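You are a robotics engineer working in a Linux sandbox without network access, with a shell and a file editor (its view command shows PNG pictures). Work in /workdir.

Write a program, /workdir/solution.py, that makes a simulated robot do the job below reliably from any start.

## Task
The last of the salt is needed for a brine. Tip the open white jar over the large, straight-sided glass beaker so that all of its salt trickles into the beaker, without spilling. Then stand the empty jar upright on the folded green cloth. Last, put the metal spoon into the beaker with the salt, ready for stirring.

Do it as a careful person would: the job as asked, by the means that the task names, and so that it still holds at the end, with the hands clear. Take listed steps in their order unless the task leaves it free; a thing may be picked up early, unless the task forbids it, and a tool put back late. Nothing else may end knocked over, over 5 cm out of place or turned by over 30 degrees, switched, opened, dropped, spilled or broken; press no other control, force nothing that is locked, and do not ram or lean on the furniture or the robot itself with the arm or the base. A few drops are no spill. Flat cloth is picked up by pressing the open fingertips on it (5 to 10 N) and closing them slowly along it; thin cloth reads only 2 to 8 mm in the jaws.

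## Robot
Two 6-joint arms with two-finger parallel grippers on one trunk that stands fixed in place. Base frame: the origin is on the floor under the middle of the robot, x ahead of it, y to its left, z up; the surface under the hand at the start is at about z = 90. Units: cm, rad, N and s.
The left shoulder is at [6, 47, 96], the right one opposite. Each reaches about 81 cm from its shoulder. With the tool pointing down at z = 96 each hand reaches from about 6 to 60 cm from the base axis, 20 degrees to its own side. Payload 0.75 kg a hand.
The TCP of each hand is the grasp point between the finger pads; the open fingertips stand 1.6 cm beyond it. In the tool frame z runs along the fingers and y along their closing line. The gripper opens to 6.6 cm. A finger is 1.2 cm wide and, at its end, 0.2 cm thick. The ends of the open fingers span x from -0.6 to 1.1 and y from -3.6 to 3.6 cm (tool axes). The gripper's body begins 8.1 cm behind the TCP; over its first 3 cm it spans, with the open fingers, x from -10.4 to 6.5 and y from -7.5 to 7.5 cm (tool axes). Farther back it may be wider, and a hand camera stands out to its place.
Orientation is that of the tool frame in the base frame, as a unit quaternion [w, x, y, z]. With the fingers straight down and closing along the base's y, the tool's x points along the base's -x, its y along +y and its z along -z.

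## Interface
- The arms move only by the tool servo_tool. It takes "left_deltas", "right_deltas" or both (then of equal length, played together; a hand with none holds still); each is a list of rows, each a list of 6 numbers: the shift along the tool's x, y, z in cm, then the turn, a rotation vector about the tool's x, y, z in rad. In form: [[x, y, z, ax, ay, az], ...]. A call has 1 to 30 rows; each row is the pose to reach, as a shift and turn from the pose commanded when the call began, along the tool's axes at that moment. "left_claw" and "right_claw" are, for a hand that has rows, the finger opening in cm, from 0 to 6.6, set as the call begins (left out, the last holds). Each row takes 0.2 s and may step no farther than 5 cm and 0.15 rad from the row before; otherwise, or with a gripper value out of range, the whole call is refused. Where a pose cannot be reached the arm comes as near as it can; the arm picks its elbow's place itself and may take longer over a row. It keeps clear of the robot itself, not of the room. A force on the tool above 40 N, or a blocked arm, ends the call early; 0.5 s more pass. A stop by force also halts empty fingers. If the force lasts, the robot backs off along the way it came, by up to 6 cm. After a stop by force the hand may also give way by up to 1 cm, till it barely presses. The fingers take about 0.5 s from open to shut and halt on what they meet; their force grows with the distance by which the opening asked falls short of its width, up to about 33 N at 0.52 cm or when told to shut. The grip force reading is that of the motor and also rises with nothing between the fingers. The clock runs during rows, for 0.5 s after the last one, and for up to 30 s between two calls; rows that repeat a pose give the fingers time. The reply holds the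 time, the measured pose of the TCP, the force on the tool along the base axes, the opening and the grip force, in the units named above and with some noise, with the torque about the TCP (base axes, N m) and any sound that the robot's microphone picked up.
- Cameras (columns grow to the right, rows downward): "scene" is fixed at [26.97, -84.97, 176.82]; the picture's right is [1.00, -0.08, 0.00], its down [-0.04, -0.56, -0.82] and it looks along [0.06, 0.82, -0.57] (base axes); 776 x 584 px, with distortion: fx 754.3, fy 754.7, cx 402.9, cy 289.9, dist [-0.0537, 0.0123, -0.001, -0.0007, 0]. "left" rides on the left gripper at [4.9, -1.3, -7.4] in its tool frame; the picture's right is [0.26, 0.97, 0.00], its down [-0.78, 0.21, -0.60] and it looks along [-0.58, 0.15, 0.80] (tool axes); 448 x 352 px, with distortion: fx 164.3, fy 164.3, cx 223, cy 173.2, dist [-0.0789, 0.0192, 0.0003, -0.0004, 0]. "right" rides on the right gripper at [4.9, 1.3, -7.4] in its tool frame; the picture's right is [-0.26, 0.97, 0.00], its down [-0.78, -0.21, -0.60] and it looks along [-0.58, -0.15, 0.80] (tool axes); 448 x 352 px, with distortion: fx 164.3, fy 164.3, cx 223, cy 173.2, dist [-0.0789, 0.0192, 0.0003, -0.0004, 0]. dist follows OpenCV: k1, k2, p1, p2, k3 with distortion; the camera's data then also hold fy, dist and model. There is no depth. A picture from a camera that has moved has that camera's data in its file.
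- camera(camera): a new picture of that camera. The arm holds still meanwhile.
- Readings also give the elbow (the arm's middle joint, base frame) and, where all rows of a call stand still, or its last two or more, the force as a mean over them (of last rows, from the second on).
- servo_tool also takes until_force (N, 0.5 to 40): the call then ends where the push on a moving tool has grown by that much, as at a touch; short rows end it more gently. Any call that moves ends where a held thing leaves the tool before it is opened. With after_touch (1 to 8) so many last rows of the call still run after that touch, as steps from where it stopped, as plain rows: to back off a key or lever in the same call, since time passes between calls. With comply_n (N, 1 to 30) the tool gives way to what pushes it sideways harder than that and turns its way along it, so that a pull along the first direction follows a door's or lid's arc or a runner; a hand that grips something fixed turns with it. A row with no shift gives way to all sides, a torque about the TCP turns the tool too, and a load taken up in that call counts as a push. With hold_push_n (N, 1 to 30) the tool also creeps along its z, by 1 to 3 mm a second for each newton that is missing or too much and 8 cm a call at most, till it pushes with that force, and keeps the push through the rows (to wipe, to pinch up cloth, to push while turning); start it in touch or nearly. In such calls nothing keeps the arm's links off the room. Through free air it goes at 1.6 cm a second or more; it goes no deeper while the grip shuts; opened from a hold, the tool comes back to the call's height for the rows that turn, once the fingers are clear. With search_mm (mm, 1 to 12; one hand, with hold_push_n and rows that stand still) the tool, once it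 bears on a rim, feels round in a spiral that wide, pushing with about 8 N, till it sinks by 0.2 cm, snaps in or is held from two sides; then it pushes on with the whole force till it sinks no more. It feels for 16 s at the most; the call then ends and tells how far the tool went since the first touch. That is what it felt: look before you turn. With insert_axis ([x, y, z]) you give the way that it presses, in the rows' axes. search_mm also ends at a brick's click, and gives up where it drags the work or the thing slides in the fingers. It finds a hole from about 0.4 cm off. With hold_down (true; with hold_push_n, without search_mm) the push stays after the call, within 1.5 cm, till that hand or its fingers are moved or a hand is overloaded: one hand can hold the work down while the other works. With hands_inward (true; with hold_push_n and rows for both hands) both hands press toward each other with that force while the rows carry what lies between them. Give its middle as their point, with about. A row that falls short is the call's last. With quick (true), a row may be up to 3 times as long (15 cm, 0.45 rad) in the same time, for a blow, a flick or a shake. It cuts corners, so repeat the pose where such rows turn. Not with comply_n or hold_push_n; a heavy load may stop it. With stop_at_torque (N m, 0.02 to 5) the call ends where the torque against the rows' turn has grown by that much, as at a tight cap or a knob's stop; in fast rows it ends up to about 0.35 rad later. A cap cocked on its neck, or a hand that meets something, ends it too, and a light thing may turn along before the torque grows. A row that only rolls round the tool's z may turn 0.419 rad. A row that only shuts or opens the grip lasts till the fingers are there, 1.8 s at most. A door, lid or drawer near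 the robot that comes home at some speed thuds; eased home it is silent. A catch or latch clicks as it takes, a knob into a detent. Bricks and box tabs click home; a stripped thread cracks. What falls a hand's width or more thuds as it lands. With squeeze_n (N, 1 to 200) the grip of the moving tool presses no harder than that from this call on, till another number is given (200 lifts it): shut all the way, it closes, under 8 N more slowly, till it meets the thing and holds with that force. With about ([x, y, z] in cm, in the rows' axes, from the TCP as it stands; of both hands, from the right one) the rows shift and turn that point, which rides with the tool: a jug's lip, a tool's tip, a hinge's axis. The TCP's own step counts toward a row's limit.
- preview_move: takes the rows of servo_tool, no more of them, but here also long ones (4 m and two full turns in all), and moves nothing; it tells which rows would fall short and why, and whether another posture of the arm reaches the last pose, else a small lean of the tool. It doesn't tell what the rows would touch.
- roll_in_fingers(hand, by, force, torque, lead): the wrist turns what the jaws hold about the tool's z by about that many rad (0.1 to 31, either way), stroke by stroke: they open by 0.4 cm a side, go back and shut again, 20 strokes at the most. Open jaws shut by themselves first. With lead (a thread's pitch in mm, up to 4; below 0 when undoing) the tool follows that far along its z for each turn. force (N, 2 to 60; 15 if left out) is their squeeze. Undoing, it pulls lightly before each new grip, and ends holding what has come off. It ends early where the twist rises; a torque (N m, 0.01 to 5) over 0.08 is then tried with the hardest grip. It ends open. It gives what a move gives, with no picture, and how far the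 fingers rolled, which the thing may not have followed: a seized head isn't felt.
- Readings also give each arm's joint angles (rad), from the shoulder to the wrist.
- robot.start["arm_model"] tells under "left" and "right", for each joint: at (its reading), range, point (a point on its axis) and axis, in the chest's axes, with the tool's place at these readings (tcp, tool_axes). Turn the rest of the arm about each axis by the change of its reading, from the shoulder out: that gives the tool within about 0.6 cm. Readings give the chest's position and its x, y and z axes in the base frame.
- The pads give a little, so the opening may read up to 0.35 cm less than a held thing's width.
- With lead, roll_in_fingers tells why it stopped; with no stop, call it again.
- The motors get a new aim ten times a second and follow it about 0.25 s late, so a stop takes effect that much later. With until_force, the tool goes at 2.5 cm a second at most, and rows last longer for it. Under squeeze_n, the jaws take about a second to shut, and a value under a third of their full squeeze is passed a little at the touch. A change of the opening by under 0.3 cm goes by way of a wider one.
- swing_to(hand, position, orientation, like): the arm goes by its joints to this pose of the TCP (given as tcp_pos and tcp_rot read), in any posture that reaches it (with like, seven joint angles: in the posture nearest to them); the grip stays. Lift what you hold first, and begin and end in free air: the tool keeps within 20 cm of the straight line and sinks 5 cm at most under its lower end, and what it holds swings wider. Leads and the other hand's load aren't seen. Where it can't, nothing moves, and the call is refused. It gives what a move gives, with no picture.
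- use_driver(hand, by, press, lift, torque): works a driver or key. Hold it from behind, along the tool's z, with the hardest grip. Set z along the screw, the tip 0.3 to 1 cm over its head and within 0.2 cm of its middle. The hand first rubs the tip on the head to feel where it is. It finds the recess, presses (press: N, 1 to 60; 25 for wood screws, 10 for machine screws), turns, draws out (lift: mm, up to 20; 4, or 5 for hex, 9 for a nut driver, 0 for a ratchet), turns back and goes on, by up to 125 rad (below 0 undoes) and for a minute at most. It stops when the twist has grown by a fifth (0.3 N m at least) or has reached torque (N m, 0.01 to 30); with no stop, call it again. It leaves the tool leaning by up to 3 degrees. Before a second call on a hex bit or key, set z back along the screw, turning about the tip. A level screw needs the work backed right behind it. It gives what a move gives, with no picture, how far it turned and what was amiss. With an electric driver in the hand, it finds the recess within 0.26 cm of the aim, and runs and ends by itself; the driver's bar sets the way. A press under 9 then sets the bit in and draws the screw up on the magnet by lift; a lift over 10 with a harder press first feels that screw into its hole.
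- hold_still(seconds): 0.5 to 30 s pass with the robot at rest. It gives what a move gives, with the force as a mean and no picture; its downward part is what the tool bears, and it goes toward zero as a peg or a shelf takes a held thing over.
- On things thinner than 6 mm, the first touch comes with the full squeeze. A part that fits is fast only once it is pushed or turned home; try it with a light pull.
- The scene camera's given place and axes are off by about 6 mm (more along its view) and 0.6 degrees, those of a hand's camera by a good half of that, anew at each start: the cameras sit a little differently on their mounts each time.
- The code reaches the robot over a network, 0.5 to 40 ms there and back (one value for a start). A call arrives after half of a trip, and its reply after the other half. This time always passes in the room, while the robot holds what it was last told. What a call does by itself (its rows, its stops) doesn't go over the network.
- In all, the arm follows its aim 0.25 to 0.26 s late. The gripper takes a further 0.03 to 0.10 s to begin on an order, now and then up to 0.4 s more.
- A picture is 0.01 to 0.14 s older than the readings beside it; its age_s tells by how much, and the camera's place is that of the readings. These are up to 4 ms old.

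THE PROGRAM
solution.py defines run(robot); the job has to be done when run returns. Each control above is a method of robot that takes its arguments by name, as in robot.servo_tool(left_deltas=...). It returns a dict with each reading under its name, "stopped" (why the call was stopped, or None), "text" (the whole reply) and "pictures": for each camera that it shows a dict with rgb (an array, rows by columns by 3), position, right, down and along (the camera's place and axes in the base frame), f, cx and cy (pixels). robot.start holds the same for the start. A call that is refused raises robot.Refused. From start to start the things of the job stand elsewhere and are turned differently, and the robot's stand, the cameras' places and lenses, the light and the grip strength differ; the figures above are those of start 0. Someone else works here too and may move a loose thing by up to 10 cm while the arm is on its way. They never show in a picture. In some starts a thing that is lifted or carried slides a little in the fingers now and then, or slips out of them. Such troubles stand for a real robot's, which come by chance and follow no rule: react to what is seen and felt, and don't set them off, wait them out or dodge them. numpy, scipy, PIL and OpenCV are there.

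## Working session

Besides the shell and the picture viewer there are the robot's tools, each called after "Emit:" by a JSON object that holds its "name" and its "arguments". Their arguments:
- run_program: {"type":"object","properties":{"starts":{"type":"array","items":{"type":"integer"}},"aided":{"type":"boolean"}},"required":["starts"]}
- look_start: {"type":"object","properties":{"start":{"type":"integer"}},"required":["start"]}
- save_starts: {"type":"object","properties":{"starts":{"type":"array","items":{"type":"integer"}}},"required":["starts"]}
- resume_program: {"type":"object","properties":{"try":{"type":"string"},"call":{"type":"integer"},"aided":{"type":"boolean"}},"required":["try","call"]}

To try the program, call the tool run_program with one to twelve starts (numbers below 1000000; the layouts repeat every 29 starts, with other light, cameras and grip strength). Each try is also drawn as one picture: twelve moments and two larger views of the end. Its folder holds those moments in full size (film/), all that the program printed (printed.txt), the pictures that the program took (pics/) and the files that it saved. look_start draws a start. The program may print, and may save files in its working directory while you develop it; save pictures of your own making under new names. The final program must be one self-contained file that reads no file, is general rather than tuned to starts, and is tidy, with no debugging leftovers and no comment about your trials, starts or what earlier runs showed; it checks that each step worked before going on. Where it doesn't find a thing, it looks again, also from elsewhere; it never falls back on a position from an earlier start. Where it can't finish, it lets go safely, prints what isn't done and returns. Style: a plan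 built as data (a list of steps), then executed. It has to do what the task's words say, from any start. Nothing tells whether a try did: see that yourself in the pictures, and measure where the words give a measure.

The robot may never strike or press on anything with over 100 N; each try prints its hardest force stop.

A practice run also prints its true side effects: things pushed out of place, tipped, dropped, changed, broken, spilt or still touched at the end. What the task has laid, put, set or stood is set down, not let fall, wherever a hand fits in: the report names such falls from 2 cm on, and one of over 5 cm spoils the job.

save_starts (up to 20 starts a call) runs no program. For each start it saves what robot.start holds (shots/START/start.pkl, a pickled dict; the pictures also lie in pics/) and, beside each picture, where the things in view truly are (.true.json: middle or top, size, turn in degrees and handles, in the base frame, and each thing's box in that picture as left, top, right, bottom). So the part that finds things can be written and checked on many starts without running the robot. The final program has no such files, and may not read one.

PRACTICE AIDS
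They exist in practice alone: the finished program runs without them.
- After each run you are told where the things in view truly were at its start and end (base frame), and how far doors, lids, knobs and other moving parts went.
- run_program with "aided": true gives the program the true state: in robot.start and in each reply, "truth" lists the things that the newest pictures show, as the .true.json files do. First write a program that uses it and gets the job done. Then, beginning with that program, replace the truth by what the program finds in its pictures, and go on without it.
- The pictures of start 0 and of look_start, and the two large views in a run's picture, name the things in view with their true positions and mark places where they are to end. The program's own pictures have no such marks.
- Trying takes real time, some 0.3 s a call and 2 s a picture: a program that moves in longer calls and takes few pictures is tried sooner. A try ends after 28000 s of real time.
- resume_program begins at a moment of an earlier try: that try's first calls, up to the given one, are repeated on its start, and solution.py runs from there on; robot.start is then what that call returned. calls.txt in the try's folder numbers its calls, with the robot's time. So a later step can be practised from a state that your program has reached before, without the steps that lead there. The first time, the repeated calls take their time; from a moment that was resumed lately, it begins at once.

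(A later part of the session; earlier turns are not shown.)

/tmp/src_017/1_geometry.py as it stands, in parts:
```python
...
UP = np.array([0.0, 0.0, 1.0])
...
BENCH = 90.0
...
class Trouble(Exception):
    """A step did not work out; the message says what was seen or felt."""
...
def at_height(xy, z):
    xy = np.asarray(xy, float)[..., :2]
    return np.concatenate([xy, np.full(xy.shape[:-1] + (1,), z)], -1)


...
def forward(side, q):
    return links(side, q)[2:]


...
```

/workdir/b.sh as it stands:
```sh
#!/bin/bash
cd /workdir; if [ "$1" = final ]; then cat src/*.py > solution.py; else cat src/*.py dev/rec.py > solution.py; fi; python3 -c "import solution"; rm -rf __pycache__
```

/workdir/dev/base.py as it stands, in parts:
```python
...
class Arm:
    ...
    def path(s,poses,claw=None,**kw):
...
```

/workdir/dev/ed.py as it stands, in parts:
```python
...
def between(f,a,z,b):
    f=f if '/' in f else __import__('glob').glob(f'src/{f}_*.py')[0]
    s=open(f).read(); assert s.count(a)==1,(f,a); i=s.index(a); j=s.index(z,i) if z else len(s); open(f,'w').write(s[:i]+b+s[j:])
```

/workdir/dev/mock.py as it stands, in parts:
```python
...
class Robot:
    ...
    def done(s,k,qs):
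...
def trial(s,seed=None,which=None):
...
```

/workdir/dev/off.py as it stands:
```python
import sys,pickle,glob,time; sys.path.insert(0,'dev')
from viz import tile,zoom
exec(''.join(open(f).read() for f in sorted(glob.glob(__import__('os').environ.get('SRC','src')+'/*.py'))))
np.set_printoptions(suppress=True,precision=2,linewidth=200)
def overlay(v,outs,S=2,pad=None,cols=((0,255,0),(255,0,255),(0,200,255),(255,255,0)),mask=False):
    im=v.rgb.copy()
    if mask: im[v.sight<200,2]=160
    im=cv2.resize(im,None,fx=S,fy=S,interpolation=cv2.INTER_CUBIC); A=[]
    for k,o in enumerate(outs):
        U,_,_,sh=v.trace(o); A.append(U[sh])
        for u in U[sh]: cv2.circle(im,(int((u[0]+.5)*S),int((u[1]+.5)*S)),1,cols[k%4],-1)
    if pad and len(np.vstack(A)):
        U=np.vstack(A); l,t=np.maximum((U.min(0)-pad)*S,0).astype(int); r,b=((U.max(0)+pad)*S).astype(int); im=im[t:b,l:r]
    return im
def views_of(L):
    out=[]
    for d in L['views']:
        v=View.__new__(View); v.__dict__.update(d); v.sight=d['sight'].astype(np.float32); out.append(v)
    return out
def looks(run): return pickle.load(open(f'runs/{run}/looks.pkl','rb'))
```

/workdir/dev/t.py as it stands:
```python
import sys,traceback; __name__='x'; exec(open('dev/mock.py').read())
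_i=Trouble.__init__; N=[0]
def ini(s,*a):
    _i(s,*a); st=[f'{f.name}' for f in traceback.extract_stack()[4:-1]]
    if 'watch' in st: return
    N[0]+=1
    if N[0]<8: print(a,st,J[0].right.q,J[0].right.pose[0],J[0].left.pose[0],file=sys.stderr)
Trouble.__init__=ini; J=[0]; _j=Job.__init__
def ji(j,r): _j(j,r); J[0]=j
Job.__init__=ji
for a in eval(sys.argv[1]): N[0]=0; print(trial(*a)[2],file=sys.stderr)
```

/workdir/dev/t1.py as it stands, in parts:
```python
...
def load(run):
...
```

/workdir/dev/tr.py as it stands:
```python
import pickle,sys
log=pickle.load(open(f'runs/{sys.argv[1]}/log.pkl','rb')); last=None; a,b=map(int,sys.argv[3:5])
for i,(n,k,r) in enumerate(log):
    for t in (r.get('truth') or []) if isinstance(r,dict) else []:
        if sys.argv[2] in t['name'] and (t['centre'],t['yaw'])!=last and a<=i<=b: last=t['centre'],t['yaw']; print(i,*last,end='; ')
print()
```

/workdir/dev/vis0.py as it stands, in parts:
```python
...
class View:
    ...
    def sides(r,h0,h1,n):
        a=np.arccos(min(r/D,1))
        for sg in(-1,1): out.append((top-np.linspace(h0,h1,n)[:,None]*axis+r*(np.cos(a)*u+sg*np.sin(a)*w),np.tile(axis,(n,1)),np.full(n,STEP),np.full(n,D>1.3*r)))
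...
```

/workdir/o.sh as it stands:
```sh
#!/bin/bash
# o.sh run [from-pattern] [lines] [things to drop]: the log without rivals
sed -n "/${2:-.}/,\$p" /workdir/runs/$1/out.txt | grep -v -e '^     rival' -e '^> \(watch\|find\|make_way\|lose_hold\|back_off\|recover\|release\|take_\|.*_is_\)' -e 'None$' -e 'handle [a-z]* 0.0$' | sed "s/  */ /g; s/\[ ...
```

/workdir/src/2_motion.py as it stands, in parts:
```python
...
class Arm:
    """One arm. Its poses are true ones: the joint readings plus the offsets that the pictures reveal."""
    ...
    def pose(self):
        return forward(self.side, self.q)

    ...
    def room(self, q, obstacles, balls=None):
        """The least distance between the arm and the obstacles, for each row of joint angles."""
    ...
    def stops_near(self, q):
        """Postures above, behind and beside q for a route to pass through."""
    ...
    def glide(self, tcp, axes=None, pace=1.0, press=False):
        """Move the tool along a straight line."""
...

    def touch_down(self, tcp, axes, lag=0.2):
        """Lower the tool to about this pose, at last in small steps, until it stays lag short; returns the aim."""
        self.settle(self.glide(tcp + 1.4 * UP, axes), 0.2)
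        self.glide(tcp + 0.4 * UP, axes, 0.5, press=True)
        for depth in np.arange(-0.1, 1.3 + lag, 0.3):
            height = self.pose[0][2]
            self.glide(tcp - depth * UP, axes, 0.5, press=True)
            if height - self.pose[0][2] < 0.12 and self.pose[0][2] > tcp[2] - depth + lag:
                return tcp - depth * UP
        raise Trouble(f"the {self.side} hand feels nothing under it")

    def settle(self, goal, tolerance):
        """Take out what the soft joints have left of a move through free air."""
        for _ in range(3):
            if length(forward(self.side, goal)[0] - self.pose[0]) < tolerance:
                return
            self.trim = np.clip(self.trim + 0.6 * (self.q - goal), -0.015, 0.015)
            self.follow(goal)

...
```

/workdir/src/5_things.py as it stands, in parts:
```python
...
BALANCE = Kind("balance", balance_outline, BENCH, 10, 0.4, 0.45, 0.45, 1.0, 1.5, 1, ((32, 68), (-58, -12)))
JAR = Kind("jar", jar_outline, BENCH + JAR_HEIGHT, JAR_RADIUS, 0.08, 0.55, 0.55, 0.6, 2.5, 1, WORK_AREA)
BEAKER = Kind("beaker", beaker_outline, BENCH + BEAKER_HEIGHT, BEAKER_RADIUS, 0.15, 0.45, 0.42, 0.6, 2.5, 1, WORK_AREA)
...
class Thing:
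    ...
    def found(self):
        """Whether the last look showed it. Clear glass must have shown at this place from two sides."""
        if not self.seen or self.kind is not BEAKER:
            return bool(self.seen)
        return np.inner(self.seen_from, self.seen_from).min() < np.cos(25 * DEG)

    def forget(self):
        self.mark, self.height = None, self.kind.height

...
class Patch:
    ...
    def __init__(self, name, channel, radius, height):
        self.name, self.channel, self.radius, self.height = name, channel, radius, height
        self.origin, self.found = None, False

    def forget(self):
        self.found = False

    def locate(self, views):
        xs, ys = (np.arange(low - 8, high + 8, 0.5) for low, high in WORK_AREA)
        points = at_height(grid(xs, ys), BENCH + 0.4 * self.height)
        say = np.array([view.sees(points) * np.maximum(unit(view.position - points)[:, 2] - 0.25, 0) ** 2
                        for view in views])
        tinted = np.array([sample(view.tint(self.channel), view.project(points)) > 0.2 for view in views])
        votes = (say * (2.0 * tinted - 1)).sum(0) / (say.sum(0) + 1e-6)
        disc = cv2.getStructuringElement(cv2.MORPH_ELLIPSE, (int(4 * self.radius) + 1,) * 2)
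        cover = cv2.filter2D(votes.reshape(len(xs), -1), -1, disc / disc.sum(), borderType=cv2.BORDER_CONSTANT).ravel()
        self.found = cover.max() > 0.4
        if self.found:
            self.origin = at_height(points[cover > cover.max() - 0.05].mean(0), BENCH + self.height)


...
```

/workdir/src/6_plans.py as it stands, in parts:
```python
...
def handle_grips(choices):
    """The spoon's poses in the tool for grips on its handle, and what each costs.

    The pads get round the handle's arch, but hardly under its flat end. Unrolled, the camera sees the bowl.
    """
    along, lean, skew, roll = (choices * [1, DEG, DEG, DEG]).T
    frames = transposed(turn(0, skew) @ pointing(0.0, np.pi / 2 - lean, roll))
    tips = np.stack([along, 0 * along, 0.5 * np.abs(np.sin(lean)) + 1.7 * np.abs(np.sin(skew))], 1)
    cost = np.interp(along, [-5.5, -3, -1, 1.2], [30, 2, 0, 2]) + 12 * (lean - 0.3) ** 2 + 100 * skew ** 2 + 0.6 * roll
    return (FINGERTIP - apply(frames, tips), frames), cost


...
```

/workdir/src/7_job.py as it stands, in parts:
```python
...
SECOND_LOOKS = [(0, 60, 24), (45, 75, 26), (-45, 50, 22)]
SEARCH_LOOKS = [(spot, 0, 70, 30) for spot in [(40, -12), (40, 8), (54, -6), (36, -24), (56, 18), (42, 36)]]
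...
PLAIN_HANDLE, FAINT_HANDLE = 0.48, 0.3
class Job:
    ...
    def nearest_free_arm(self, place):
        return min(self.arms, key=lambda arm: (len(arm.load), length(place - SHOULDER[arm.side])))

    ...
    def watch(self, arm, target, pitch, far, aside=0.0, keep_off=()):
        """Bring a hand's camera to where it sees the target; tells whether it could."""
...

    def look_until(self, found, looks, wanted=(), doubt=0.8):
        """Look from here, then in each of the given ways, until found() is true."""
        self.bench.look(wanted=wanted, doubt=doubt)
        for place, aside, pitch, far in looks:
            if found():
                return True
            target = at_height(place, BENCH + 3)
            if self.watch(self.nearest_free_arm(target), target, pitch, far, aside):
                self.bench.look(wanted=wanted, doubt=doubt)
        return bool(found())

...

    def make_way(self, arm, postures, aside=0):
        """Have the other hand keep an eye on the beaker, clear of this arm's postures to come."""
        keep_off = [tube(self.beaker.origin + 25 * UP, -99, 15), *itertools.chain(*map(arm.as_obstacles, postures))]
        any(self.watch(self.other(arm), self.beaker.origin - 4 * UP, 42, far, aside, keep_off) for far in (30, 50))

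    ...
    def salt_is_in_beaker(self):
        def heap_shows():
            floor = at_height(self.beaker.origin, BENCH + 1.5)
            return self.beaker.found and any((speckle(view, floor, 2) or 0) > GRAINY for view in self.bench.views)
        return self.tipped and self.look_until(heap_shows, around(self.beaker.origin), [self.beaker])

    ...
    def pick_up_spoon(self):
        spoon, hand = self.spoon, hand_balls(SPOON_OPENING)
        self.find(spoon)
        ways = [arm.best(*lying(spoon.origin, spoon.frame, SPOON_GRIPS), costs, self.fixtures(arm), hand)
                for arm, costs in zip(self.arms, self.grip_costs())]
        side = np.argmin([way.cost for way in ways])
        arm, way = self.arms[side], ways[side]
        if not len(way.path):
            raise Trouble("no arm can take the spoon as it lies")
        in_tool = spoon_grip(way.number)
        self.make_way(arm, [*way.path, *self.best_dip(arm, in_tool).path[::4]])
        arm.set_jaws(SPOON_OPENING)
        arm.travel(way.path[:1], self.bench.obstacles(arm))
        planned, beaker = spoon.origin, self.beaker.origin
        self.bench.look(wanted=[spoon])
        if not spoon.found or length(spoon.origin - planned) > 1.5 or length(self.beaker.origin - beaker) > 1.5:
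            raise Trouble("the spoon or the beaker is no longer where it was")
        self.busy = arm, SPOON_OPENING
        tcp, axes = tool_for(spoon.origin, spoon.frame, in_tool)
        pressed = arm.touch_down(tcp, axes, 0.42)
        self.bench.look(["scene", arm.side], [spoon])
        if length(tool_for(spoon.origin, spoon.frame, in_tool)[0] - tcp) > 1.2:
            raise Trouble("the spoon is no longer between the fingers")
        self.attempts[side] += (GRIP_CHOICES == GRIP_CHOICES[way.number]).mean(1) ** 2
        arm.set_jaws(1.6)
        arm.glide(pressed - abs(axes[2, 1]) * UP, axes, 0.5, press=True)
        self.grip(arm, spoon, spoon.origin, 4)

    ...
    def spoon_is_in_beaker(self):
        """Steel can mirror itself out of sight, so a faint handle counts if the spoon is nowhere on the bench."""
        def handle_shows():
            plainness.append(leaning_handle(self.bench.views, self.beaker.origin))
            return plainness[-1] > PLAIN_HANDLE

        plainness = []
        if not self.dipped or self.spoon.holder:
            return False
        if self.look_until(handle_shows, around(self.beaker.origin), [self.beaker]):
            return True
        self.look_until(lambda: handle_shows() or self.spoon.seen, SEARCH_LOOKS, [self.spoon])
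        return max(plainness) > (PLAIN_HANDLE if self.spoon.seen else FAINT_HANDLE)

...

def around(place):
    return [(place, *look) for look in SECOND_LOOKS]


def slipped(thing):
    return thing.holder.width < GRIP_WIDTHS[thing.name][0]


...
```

```bash
cd /workdir && for d in runs/018_*; do echo $d; cut -c1-130 $d/stress.txt; done; python3 dev/t.py '[(13,1)]' 2>&1 | cut -c1-250 | head -3
```

```text
runs/018_start31
200:  !stopped in row 9 (right hand): the held thing left the tool; the co
10: r -1.2/12/-1/-1 F9.2 w0.64 0.64 0.64 0.62 0.23 0.23 0.22
200:  !the jaws shut to 1.16 cm, which doesn't fit the spoon
10: r -2.9/15/-1/1 F15.8 w0.68 0.67 0.67 0.67 0.16 0.16 0.16
200:  !the jaws shut to 0.97 cm, which doesn't fit the spoon
10: r -2.7/31/-0/-1 F16.9 w0.67 0.67 0.67 0.66 0.2 0.2 0.2
runs/018_start38
10: l -2.8/31/-0/-1 F17.3 w0.66 !stopped in row 8 (left hand): the held thing left the tool; the comm
200: l -2.7/31/0/-1 F32.5 w0.66 0.66 0.66 0.66 0.66 0.66 0.59
10:  !stopped in row 9 (left hand): the held thing left the tool; the comm
200:  !the jaws shut to 0.94 cm, which doesn't fit the spoon
10: l -2.6/31/0/-1 F13.6 w0.72 0.72 0.72 0.72 0.71 0.71 0.71
200: l -2.8/31/-0/-1 F32.9 w0.67 0.67 0.67 0.64 0.64 0.64 0.62
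runs/018_start41
200: r -2.3/25/-15/-1 F26.8 w0.15 0.15 0.15 0.15 0.15 0.15 0.15
10: r -2.7/31/-1/-1 F18.2 w0.69 0.68 0.18 0.18 0.18 0.18 0.18
200:  !no arm can take the spoon as it lies
10:  !no arm can take the spoon as it lies
200:  !no arm can take the spoon as it lies
10: r -2.9/15/1/1 F14.5 w0.67 0.67 !stopped in row 13 (right hand): the held thing left the tool; the c
runs/018_start43
10: r -0.3/-1/-1/-1 F9.3 w0.56 0.56 0.56 0.56 0.56 0.56 0.56
200: r -2.7/30/-0/-1 F28.8 w0.68 0.65 0.62 0.61 0.61 0.61 0.59
10: r -2.8/31/-0/-1 F20.7 w0.69 0.69 0.69 0.7 0.7 0.67 0.67
200: r -2.8/31/-0/-1 F29.1 w0.66 0.66 0.66 0.66 0.66 0.63 0.61
10:  !the spoon or the beaker is no longer where it was
200: r -2.9/31/-0/-1 F28.7 w0.65 0.65 0.65 0.65 0.65 0.65 0.65
('the right arm has no clear way there',) ['take_spoon', 'lay_spoon_down', 'begin', 'travel'] [0.64 0.62 0.99 0.   1.53 1.77] [ 48.06 -15.8   95.66] [ 31.8   17.07 112.69]
('the right arm has no clear way there',) ['take_spoon', 'lay_spoon_down', 'begin', 'travel'] [0.64 0.62 0.99 0.   1.53 1.77] [ 48.06 -15.8   95.66] [ 31.8   17.07 112.69]
('the right arm has no clear way there',) ['take_spoon', 'lay_spoon_down', 'begin', 'travel'] [0.64 0.62 0.99 0.   1.53 1.77] [ 48.06 -15.8   95.66] [ 31.8   17.07 112.69]
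```

```bash
cd /workdir && cat > /tmp/a.py <<'E'
import pickle,sys,numpy as np
for s in sys.argv[1:]:
    log=[x for x in pickle.load(open(f'runs/{s}/log.pkl','rb')) if x[0] not in('camera','start')]
    print('==',s)
    for i,(n,k,r) in enumerate(log):
        for sd in('left','right'):
            if k.get(sd+'_claw')==0:
                print(' | '.join(f"{x[2][sd+'_tcp_pos'][2]:.2f} {np.round(x[2][sd+'_ft_force']).astype(int)}{'STOP' if x[2]['stopped'] else ''}" for x in log[i-4:i+2]).replace('  ',' ').replace('[ ','['),r[sd+'_width'])
E
python3 /tmp/a.py 018_start31 018_start38;  ./o.sh 018_start41 'lay_spoon_down' 400 JB | grep -v -e '^ [lr] ' -e 'jaws [126]' -e '^> [^l]' | cut -c1-110 | sed -n 5,24p; python3 dev/tr.py 018_start41 spoon 95 135
```

```text
== 018_start31
92.06 [3 -1 15] | 92.06 [7 3 21] | 92.05 [-1 -4 19] | 92.06 [0 -2 20] | 92.04 [-3 -4 15] | 95.95 [-8 -7 -3]STOP 0.64
92.08 [2 -1 18] | 92.08 [6 1 22] | 92.04 [-8 -10 19] | 92.04 [-18 -18 14] | 92.07 [-4 -6 13] | 95.91 [1 1 -4] 0.65
92.02 [9 6 16] | 92.03 [7 5 20] | 92.01 [0 -4 18] | 92.01 [-15 -14  7] | 92.06 [10 8 5]STOP | 92.06 [-4 -4 -2] 1.16
92.03 [-7 -8 6] | 92.02 [9 4 17] | 92.00 [-1 -4 14] | 92.01 [-9 -11  8] | 92.02 [-11 -11  3] | 95.89 [6 6 0] 0.68
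92.45 [2 -1 12] | 92.44 [4 -2 16] | 92.41 [-2 -4 14] | 92.42 [-11 -10  7] | 92.46 [-2 -2 -2]STOP | 92.47 [1 0 -1] 0.97
92.46 [-4 -5 6] | 92.46 [0 -4 12] | 92.43 [1 -2 14] | 92.44 [-12 -12  5] | 92.44 [-7 -5 5] | 96.34 [6 6 0] 0.67
== 018_start38
92.56 [0 3 9] | 92.56 [-2 3 17] | 92.57 [-2 2 14] | 92.58 [-1 1 10] | 92.55 [2 -2 15] | 96.52 [-2 2 -4] 0.67
92.57 [-3 4 21] | 92.58 [3 -3 1]STOP | 92.58 [-4 5 -4] | 92.56 [-5 4 8] | 92.55 [-1 0 14] | 96.45 [0 -1 -2] 0.67
92.62 [0 6 20] | 92.62 [-4 4 1]STOP | 92.66 [3 -3 1] | 92.59 [-6 3 12] | 92.58 [-7 4 14] | 96.44 [0 0 2]STOP 0.7
92.60 [0 2 14] | 92.58 [-2 7 15] | 92.58 [-1 4 19] | 92.58 [-3 4 18] | 92.61 [0 -2 0]STOP | 92.62 [1 0 0] 0.94
92.61 [4 3 16] | 92.61 [1 6 19] | 92.58 [-5 8 15] | 92.60 [-14 12  8] | 92.60 [-10  8  6] | 96.62 [4 -2 0] 0.72
92.59 [4 2 15] | 92.60 [-1 6 17] | 92.58 [-4 6 16] | 92.58 [-10 10 13] | 92.58 [-8 8 10] | 96.56 [1 -1 -2] 0.67
 look #73 sr 1.4s | S26 [0.1 0.4 0.] 
 jaws 0 0.69 18.5
 look #80 slr 0.7s | S [-0.1 0.3 -0.] held [-2.71 0. 0.44] [-0.85 -0. 0.53] w0.69 
> lay_spoon_down
 look #92 slr 0.8s | S [0.4 -0.2 0.2] held [-3.26 0.28 0.56] [-0.78 -0.2 0.59] w0.18 
 look #104 slr 6.3s | S28 [2.2 -22.3 0.] r0.59 
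!! no arm can take the spoon as it lies
 look #107 slr 1.1s | S30 [0.8 -22.4 0.] r0.53 
!! no arm can take the spoon as it lies
 look #110 slr 1.1s | S32 [2. -22.5 0.] r0.56 
!! no arm can take the spoon as it lies
 look #113 slr 1.2s | S32 [2.1 -22.5 0.] 
 look #117 slr 1.2s | S32 [2. -22.5 0.] 
 look #121 slr 1.2s | S32 [2. -22.4 0.] 
 look #125 slr 1.1s | S32 [2. -22.5 0.] 
 look #128 slr 5.1s | S [2. -22.5 0.] 
 look #132 slr 5.2s | S34 [-0.3 -0.1 0.] l0.42 r0.53 
 look #138 slr 1.4s | S34 [-0.3 -0. 0.] l0.43 r0.46 
 look #145 sr 1.2s | S34 [-0.3 0.1 0.] r0.50 
 jaws 0 0.67 14.5
95 [42.2, -5.1, 91.0] -10.0; 97 [42.1, -5.1, 91.2] -10.0; 98 [41.9, -6.3, 90.7] -14.0; 
```

```bash
cd /workdir && cat > /tmp/e.py <<'E'
import sys; sys.path.insert(0,'dev'); from ed import *
sub('6','+ 0.6 * roll','+ 2 * (roll == 0)'); sub('6','Unrolled, the camera sees the bowl.','Rolled, the camera sees the bowl.')
between('2','    def touch_down','    def settle','''    def touch_down(self, tcp, axes, lag=0.2):
        """Lower the tool to about this pose, at last in small steps, until it stays lag short of its aim."""
        self.settle(self.glide(tcp + 1.4 * UP, axes), 0.2)
        self.glide(tcp + 0.4 * UP, axes, 0.5, press=True)
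        for depth in np.arange(-0.2, 1.7, 0.2):
            height = self.pose[0][2]
            self.glide(tcp - depth * UP, axes, 0.5, press=True)
            if height - self.pose[0][2] < 0.08 and self.pose[0][2] > tcp[2] - depth + lag:
                return
        raise Trouble(f"the {self.side} hand feels nothing under it")

''')
sub('7','''        pressed = arm.touch_down(tcp, axes, 0.42)
''','''        arm.touch_down(tcp, axes, 0.33)
        touching = at_height(tcp, arm.pose[0][2] - 0.1)
        arm.glide(touching, axes, 0.5, press=True)
''')
sub('7','arm.glide(pressed - abs','arm.glide(touching - abs')
between('7','    def look_until','    def make_way','''    def look_until(self, settled, looks, wanted=(), doubt=0.8):
        """Look from here, then in each of the given ways, until a question is settled; tells whether it is."""
        def look():
            self.bench.look(wanted=wanted, doubt=doubt)
            return bool(settled())

        def move(place, aside, pitch, far):
            target = at_height(place, BENCH + 3)
            return self.watch(self.nearest_free_arm(target), target, pitch, far, aside)

        return look() or any(move(*way) and look() for way in looks)

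    def find(self, thing, doubt=0.8):
        if not (thing.found or self.look_until(lambda: thing.found, search(thing), [thing], doubt)):
            raise Trouble(f"the {thing.name} is nowhere to be seen")

''')
between('7','def around(place):','def slipped','''def around(thing):
    return ((thing.origin, *look) for look in SECOND_LOOKS)


def search(thing):
    """Looks about a thing's last place, then all over the bench and about each place where it seems to be."""
    if thing.origin is not None:
        yield from around(thing)
    for look in SEARCH_LOOKS:
        thing.forget()
        yield look
        if thing.seen:
            yield from around(thing)


''')
sub('7','around(self.beaker.origin)','around(self.beaker)',0)
sub('7','''handle_shows() or self.spoon.seen, SEARCH_LOOKS, [self.spoon])
        return max(plainness) > (PLAIN_HANDLE if self.spoon.seen else''','''handle_shows() or self.spoon.found, search(self.spoon), [self.spoon])
        return max(plainness) > (PLAIN_HANDLE if self.spoon.found else''')
sub('5','''        self.origin, self.found = None, False

    def forget(self):
        self.found = False
''','''        self.origin, self.seen = None, False

    @property
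    def found(self):
        return self.seen

    def forget(self):
        self.seen = False
''')
sub('5','''        self.found = cover.max() > 0.4
        if self.found:''','''        self.seen = cover.max() > 0.4
        if self.seen:''')
sub('5','''Clear glass must have shown at this place from two sides."""
        if not self.seen or self.kind is not BEAKER:''','''Glass and steel must have shown at this place from two sides."""
        if not self.seen or self.kind in (BALANCE, JAR):''')
sub('5','self.mark, self.height = None, self.kind.height','self.mark, self.height, self.seen = None, self.kind.height, []')
E
python3 /tmp/e.py; ./b.sh; cat > /tmp/q.py <<'E'
import sys; __name__='x'; exec(open('dev/mock.py').read())
_t=Arm.travel; done=[]
def travel(s,goals,obs,up=None):
    try: return _t(s,goals,obs,up)
    except NoRoute:
        if len(s.load) and not done:
            done.append(1); P=lambda *a:print(*a,file=sys.stderr)
            P('from',s.q,s.room(s.q,obs),len(goals),[ (forward(s.side,g)[0].round(),g) for g in goals[:3]],s.link.robot.W)
            for st in s.stops_near(s.q): P(forward(s.side,st)[0].round(),st[2].round(2),s.room(np.linspace(s.q,st,12),obs).min().round(1),s.room(st,obs).round(1))
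        raise
Arm.travel=travel
trial(13,1)
E
python3 /tmp/q.py 2>&1 | cut -c1-600 | tr '\n' ';' | sed 's/  */ /g'
```

```text
Traceback (most recent call last):; File "/tmp/q.py", line 12, in <module>; trial(13,1); ~~~~~^^^^^^; File "<string>", line 87, in trial; File "<string>", line 1947, in run; File "<string>", line 1888, in carry_out; File "<string>", line 1495, in survey; File "<string>", line 48, in _look;AttributeError: property 'found' of 'Patch' object has no setter;
```

```bash
cd /workdir && wc -l src/*.py && cat b.sh m.sh s.sh && cat dev/mock.py
```

```text
  180 src/1_geometry.py
  297 src/2_motion.py
  321 src/3_vision.py
  113 src/4_calibration.py
  355 src/5_things.py
  140 src/6_plans.py
  545 src/7_job.py
 1951 total
#!/bin/bash
cd /workdir; if [ "$1" = final ]; then cat src/*.py > solution.py; else cat src/*.py dev/rec.py > solution.py; fi; python3 -c "import solution"; rm -rf __pycache__
#!/bin/bash
export OMP_NUM_THREADS=1 OPENBLAS_NUM_THREADS=1; cd /workdir
timeout 570 python3 dev/mock.py "list($1)[::2]" ${2:+"$2"} $3 > /tmp/a.txt 2>&1 & timeout 570 python3 dev/mock.py "list($1)[1::2]" ${2:+"$2"} $3 > /tmp/b.txt 2>&1; wait; cat /tmp/a.txt /tmp/b.txt | sed 's/  */ /g; s/ None//'
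#!/bin/bash
# s.sh NNN: one-line digest of each try of a run
for d in $(ls -d /workdir/runs/$1_* | sort -t t -k3 -n); do echo -n "${d##*start}: "; grep -e '!!' -e speckle -e leaning -e 'jaws 0' -e '^> pour' -e '^cpu' $d/out.txt | grep -v -e None -e 'handle [a-z]* 0.0$' | sed 's/  */ /g; s/speckle \(.\)[a-z]* /sp\1/; s/leaning_handle \(.\)[a-z]* /h\1/; s/jaws 0 \([0-9.]*\).*/w\1/; s/> pour/P/; s/cpu \([0-9]*\).*/cpu\1/; s/!! the /!/; s/^ //' | cut -c1-50 | tr '\n' ' '; echo; done
# kinematic stand-in for the simulator: tests planning logic only
import sys,json,io; exec(open('dev/off.py').read())
def truth(s):
    T={}
    for c in ('scene','left','right'): T.update({x['name']:x for x in json.load(open(f'shots/{s}/pics/000_{c}.true.json'))['things']})
    g=lambda n,z:at_height(T[n]['centre'],z)
    return dict(jar=g('salt jar',JAR.height),beaker=g('large beaker',BEAKER.height),cloth=g('folded cleaning cloth',92.),spoon=g('sample spoon',90.),balance=g('analytical balance',90.),yaw=T['sample spoon']['yaw']*DEG)
def free(W):
    sp=W['spoon']+np.linspace(-7,7,8)[:,None]*heading(W['yaw']); bal=box(W['balance']+[-18.3,-10.2,-50],W['balance']+[18.3,10.2,50])
    d=lambda a,b:length(level(a-b)).min()
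    return (d(W['jar'],W['beaker'])>9.5 and d(W['jar'],sp)>5.5 and d(W['beaker'],sp)>5.5 and bal(sp).min()>2 and bal(W['jar'])>5 and bal(W['beaker'])>5.3
        and min(d(W['cloth'],W[k]) for k in('jar','beaker'))>14 and d(W['cloth'],sp)>11 and sp[:,0].min()>23.5 and min(W['jar'][0],W['beaker'][0])>27 and W['cloth'][0]>30 and W['cloth'][1]<52)
class Robot:
    class Refused(Exception): pass
    def __init__(s,start,W):
        s.start=dict(pickle.load(open(f'shots/{start}/start.pkl','rb'))); s.W=W; s.r=dict(s.start); s.t=0; s.calls=0
        s.aim={k:np.delete(s.r[k+'_joint angles'],2)*JOINT_SIGN[k] for k in SHOULDER}; s.held={}
    def done(s,k,qs):
        qs=np.reshape(qs,(-1,6)); s.aim[k]=qs[-1]; s.r=dict(s.r); s.calls+=1; a=s.job.left if k=='left' else s.job.right
        q=np.delete(s.r[k+'_joint angles'],2)*JOINT_SIGN[k]
        for x,sg,fr in zip(qs,*a.softness(qs)): q=np.clip(q,x+sg-a.trim-fr,x+sg-a.trim+fr)
        o,f=forward(k,q); n=s.held.get(k); P=hand_balls(s.r[k+'_width'])[:,:3]
        if n: P=np.vstack([P,load_balls(JAR if n[0]=='jar' else SPOON,*n[1:])[:,:3]])
        pen=90+2*(length(level(o-s.W['cloth']))<8)-(o+P@f.T)[:,2].min()
        if pen>0: q=inverse(k,o+pen*UP,f,np.sign(q[4]))
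        s.r[k+'_joint angles']=np.insert(q*JOINT_SIGN[k],2,0); s.r.update(stopped=None,text='',time_s=round(s.t,1)); return s.r
    def swing_to(s,hand,position,orientation,like): s.t+=1.5; return s.done(hand,np.delete(like,2)*JOINT_SIGN[hand])
    def hold_still(s,seconds): s.t+=seconds; return s.r
    def servo_tool(s,**a):
        k='left' if 'left_deltas' in a else 'right'; rows=np.array(a[k+'_deltas']); o,f=forward(k,s.aim[k]); W=s.W
        q=inverse(k,o+rows[:,:3]@f.T,f@rotation(rows[:,3:]),np.sign(s.aim[k][4])); assert np.isfinite(q).all(); s.t+=.2*len(rows)+.5
        r=s.done(k,q)
        if k+'_claw' in a:
            w=a[k+'_claw']; o,f=forward(k,np.delete(r[k+'_joint angles'],2)*JOINT_SIGN[k])
            if w==0:
                if length(o-W['jar'])<2.5: w=6.1; s.held[k]=('jar',(W['jar']-o)@f,f.T)
                elif length(o-W['spoon'])<7: w=.7; s.held[k]=('spoon',(W['spoon']-o)@f,f.T@turn(2,W['yaw']))
            elif k in s.held:
                n,p,fr=s.held.pop(k); p=o+f@p
                if n=='jar': W[n]=at_height(p,JAR.height+2*(length(level(p-W['cloth']))<8))
                elif p[2]>94: W['in']=True; W[n]=p
                else: W[n]=at_height(p,90); W['yaw']=bearing((f@fr)[:,0])
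            r[k+'_width']=w
        return r
def _init(b,link,arms):
    b.link,b.arms,b.searched_out=link,arms,False; b.things=b.balance,b.jar,b.beaker,b.spoon=list(map(Thing,(BALANCE,JAR,BEAKER,SPOON))); b.patches=b.cloth,b.lid=Patch('cloth',1,9,2),Patch('lid',0,3,1.5); b.views=[]
def _look(b,cameras=(),wanted=(),doubt=.8,earlier=()):
    W=b.link.robot.W; b.cloth.origin,b.cloth.found=W['cloth'],True
    class V: sight=np.zeros(3); camera='left'
    class U: camera='right'
    b.views=[V]
    for th in b.things:
        if th.holder:
            tcp,axes=th.holder.pose; th.origin,th.frame=tcp+axes@th.in_tool[0],axes@th.in_tool[1]
        elif (th in wanted or th.standing) and not(th is b.spoon and W.get('in')):
            th.origin,th.mark,th.seen_from=W[th.name],1,np.eye(3)
            if th is b.spoon: th.frame=turn(2,W['yaw'])
        else: continue
        th.seen=[] if th.holder else [Fit(x,th.origin,th.frame,np.eye(3),1,1) for x in(V,U)]
Bench.__init__=_init; Bench.look=_look; Bench.snap=lambda *a:None
Job.salt_is_in_beaker=lambda j:j.tipped
View_=0; speckle=lambda *a:0.5; leaning_handle=lambda *a:1
LOG=[]
def note(cls,name,fmt):
    f=getattr(cls,name)
    def g(s,*a,**k):
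        t=time.process_time(); r=f(s,*a,**k); LOG.append(fmt(s,r,a)); return r
    setattr(cls,name,g)
def _g(j,r,a):
    it=a[1].in_tool
    return f'{a[0].side[0]}{a[1].name[0].upper()}'+(f' {((FINGERTIP-it[0])@it[1])[0]:.1f}/{np.arcsin(it[1][2,0])/DEG:.0f}/{np.arcsin(it[1][2,1])/DEG:.0f} dip{j.best_dip(a[0],it).cost:.0f}' if a[1].name=='spoon' else '')
note(Job,'grip',_g)
note(Job,'pour',lambda j,r,a:(lambda b:f'P{b[0]:.0f}:{b[1][1]/DEG:.0f}/{b[1][2]}')(j.best_pour(j.jar.holder,j.jar.in_tool)))
_ji=Job.__init__
def _jinit(j,robot): _ji(j,robot); robot.job=j
Job.__init__=_jinit
PLAN=[Step(p.goal,[getattr(Job,a.__name__) for a in p.actions],getattr(Job,p.check.__name__),min(p.tries,3)) for p in PLAN]
def trial(s,seed=None,which=None):
    W=truth(s); what=''
    if seed is not None:
        rng=np.random.default_rng(seed*100+s); k=which or rng.choice(['jar','beaker','spoon','cloth'])
        for _ in range(300):
            V=dict(W); V[k]=W[k]+rng.uniform(4,10)*heading(rng.uniform(0,7))
            if k=='spoon': V['yaw']=W['yaw']+rng.uniform(-.5,.5)
            if free(V): W=V; what=f'{k}->{V[k][:2].round(0)}'; break
    R=Robot(s,W); LOG.clear(); out=io.StringIO(); t=time.process_time()
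    with contextlib.redirect_stdout(out): run(R)
    txt=out.getvalue().strip().split('\n')
    return R,txt,f"{s} {seed} {what} t{R.t:.0f} cpu{time.process_time()-t:.0f} {' '.join(LOG[:7])} {sorted(set(x.split(': ',1)[-1][:60] for x in txt[:-1]))} {txt[-1][:8]}"
if __name__=='__main__':
    for s in eval(sys.argv[1]):
        for seed in eval(sys.argv[2]) if len(sys.argv)>2 else [None]:
            R,txt,line=trial(s,seed,sys.argv[3] if len(sys.argv)>3 else None)
            if __import__('os').environ.get('ALL') or len(txt)>1 or not txt[-1].startswith('Done'): print(line,flush=True)
```

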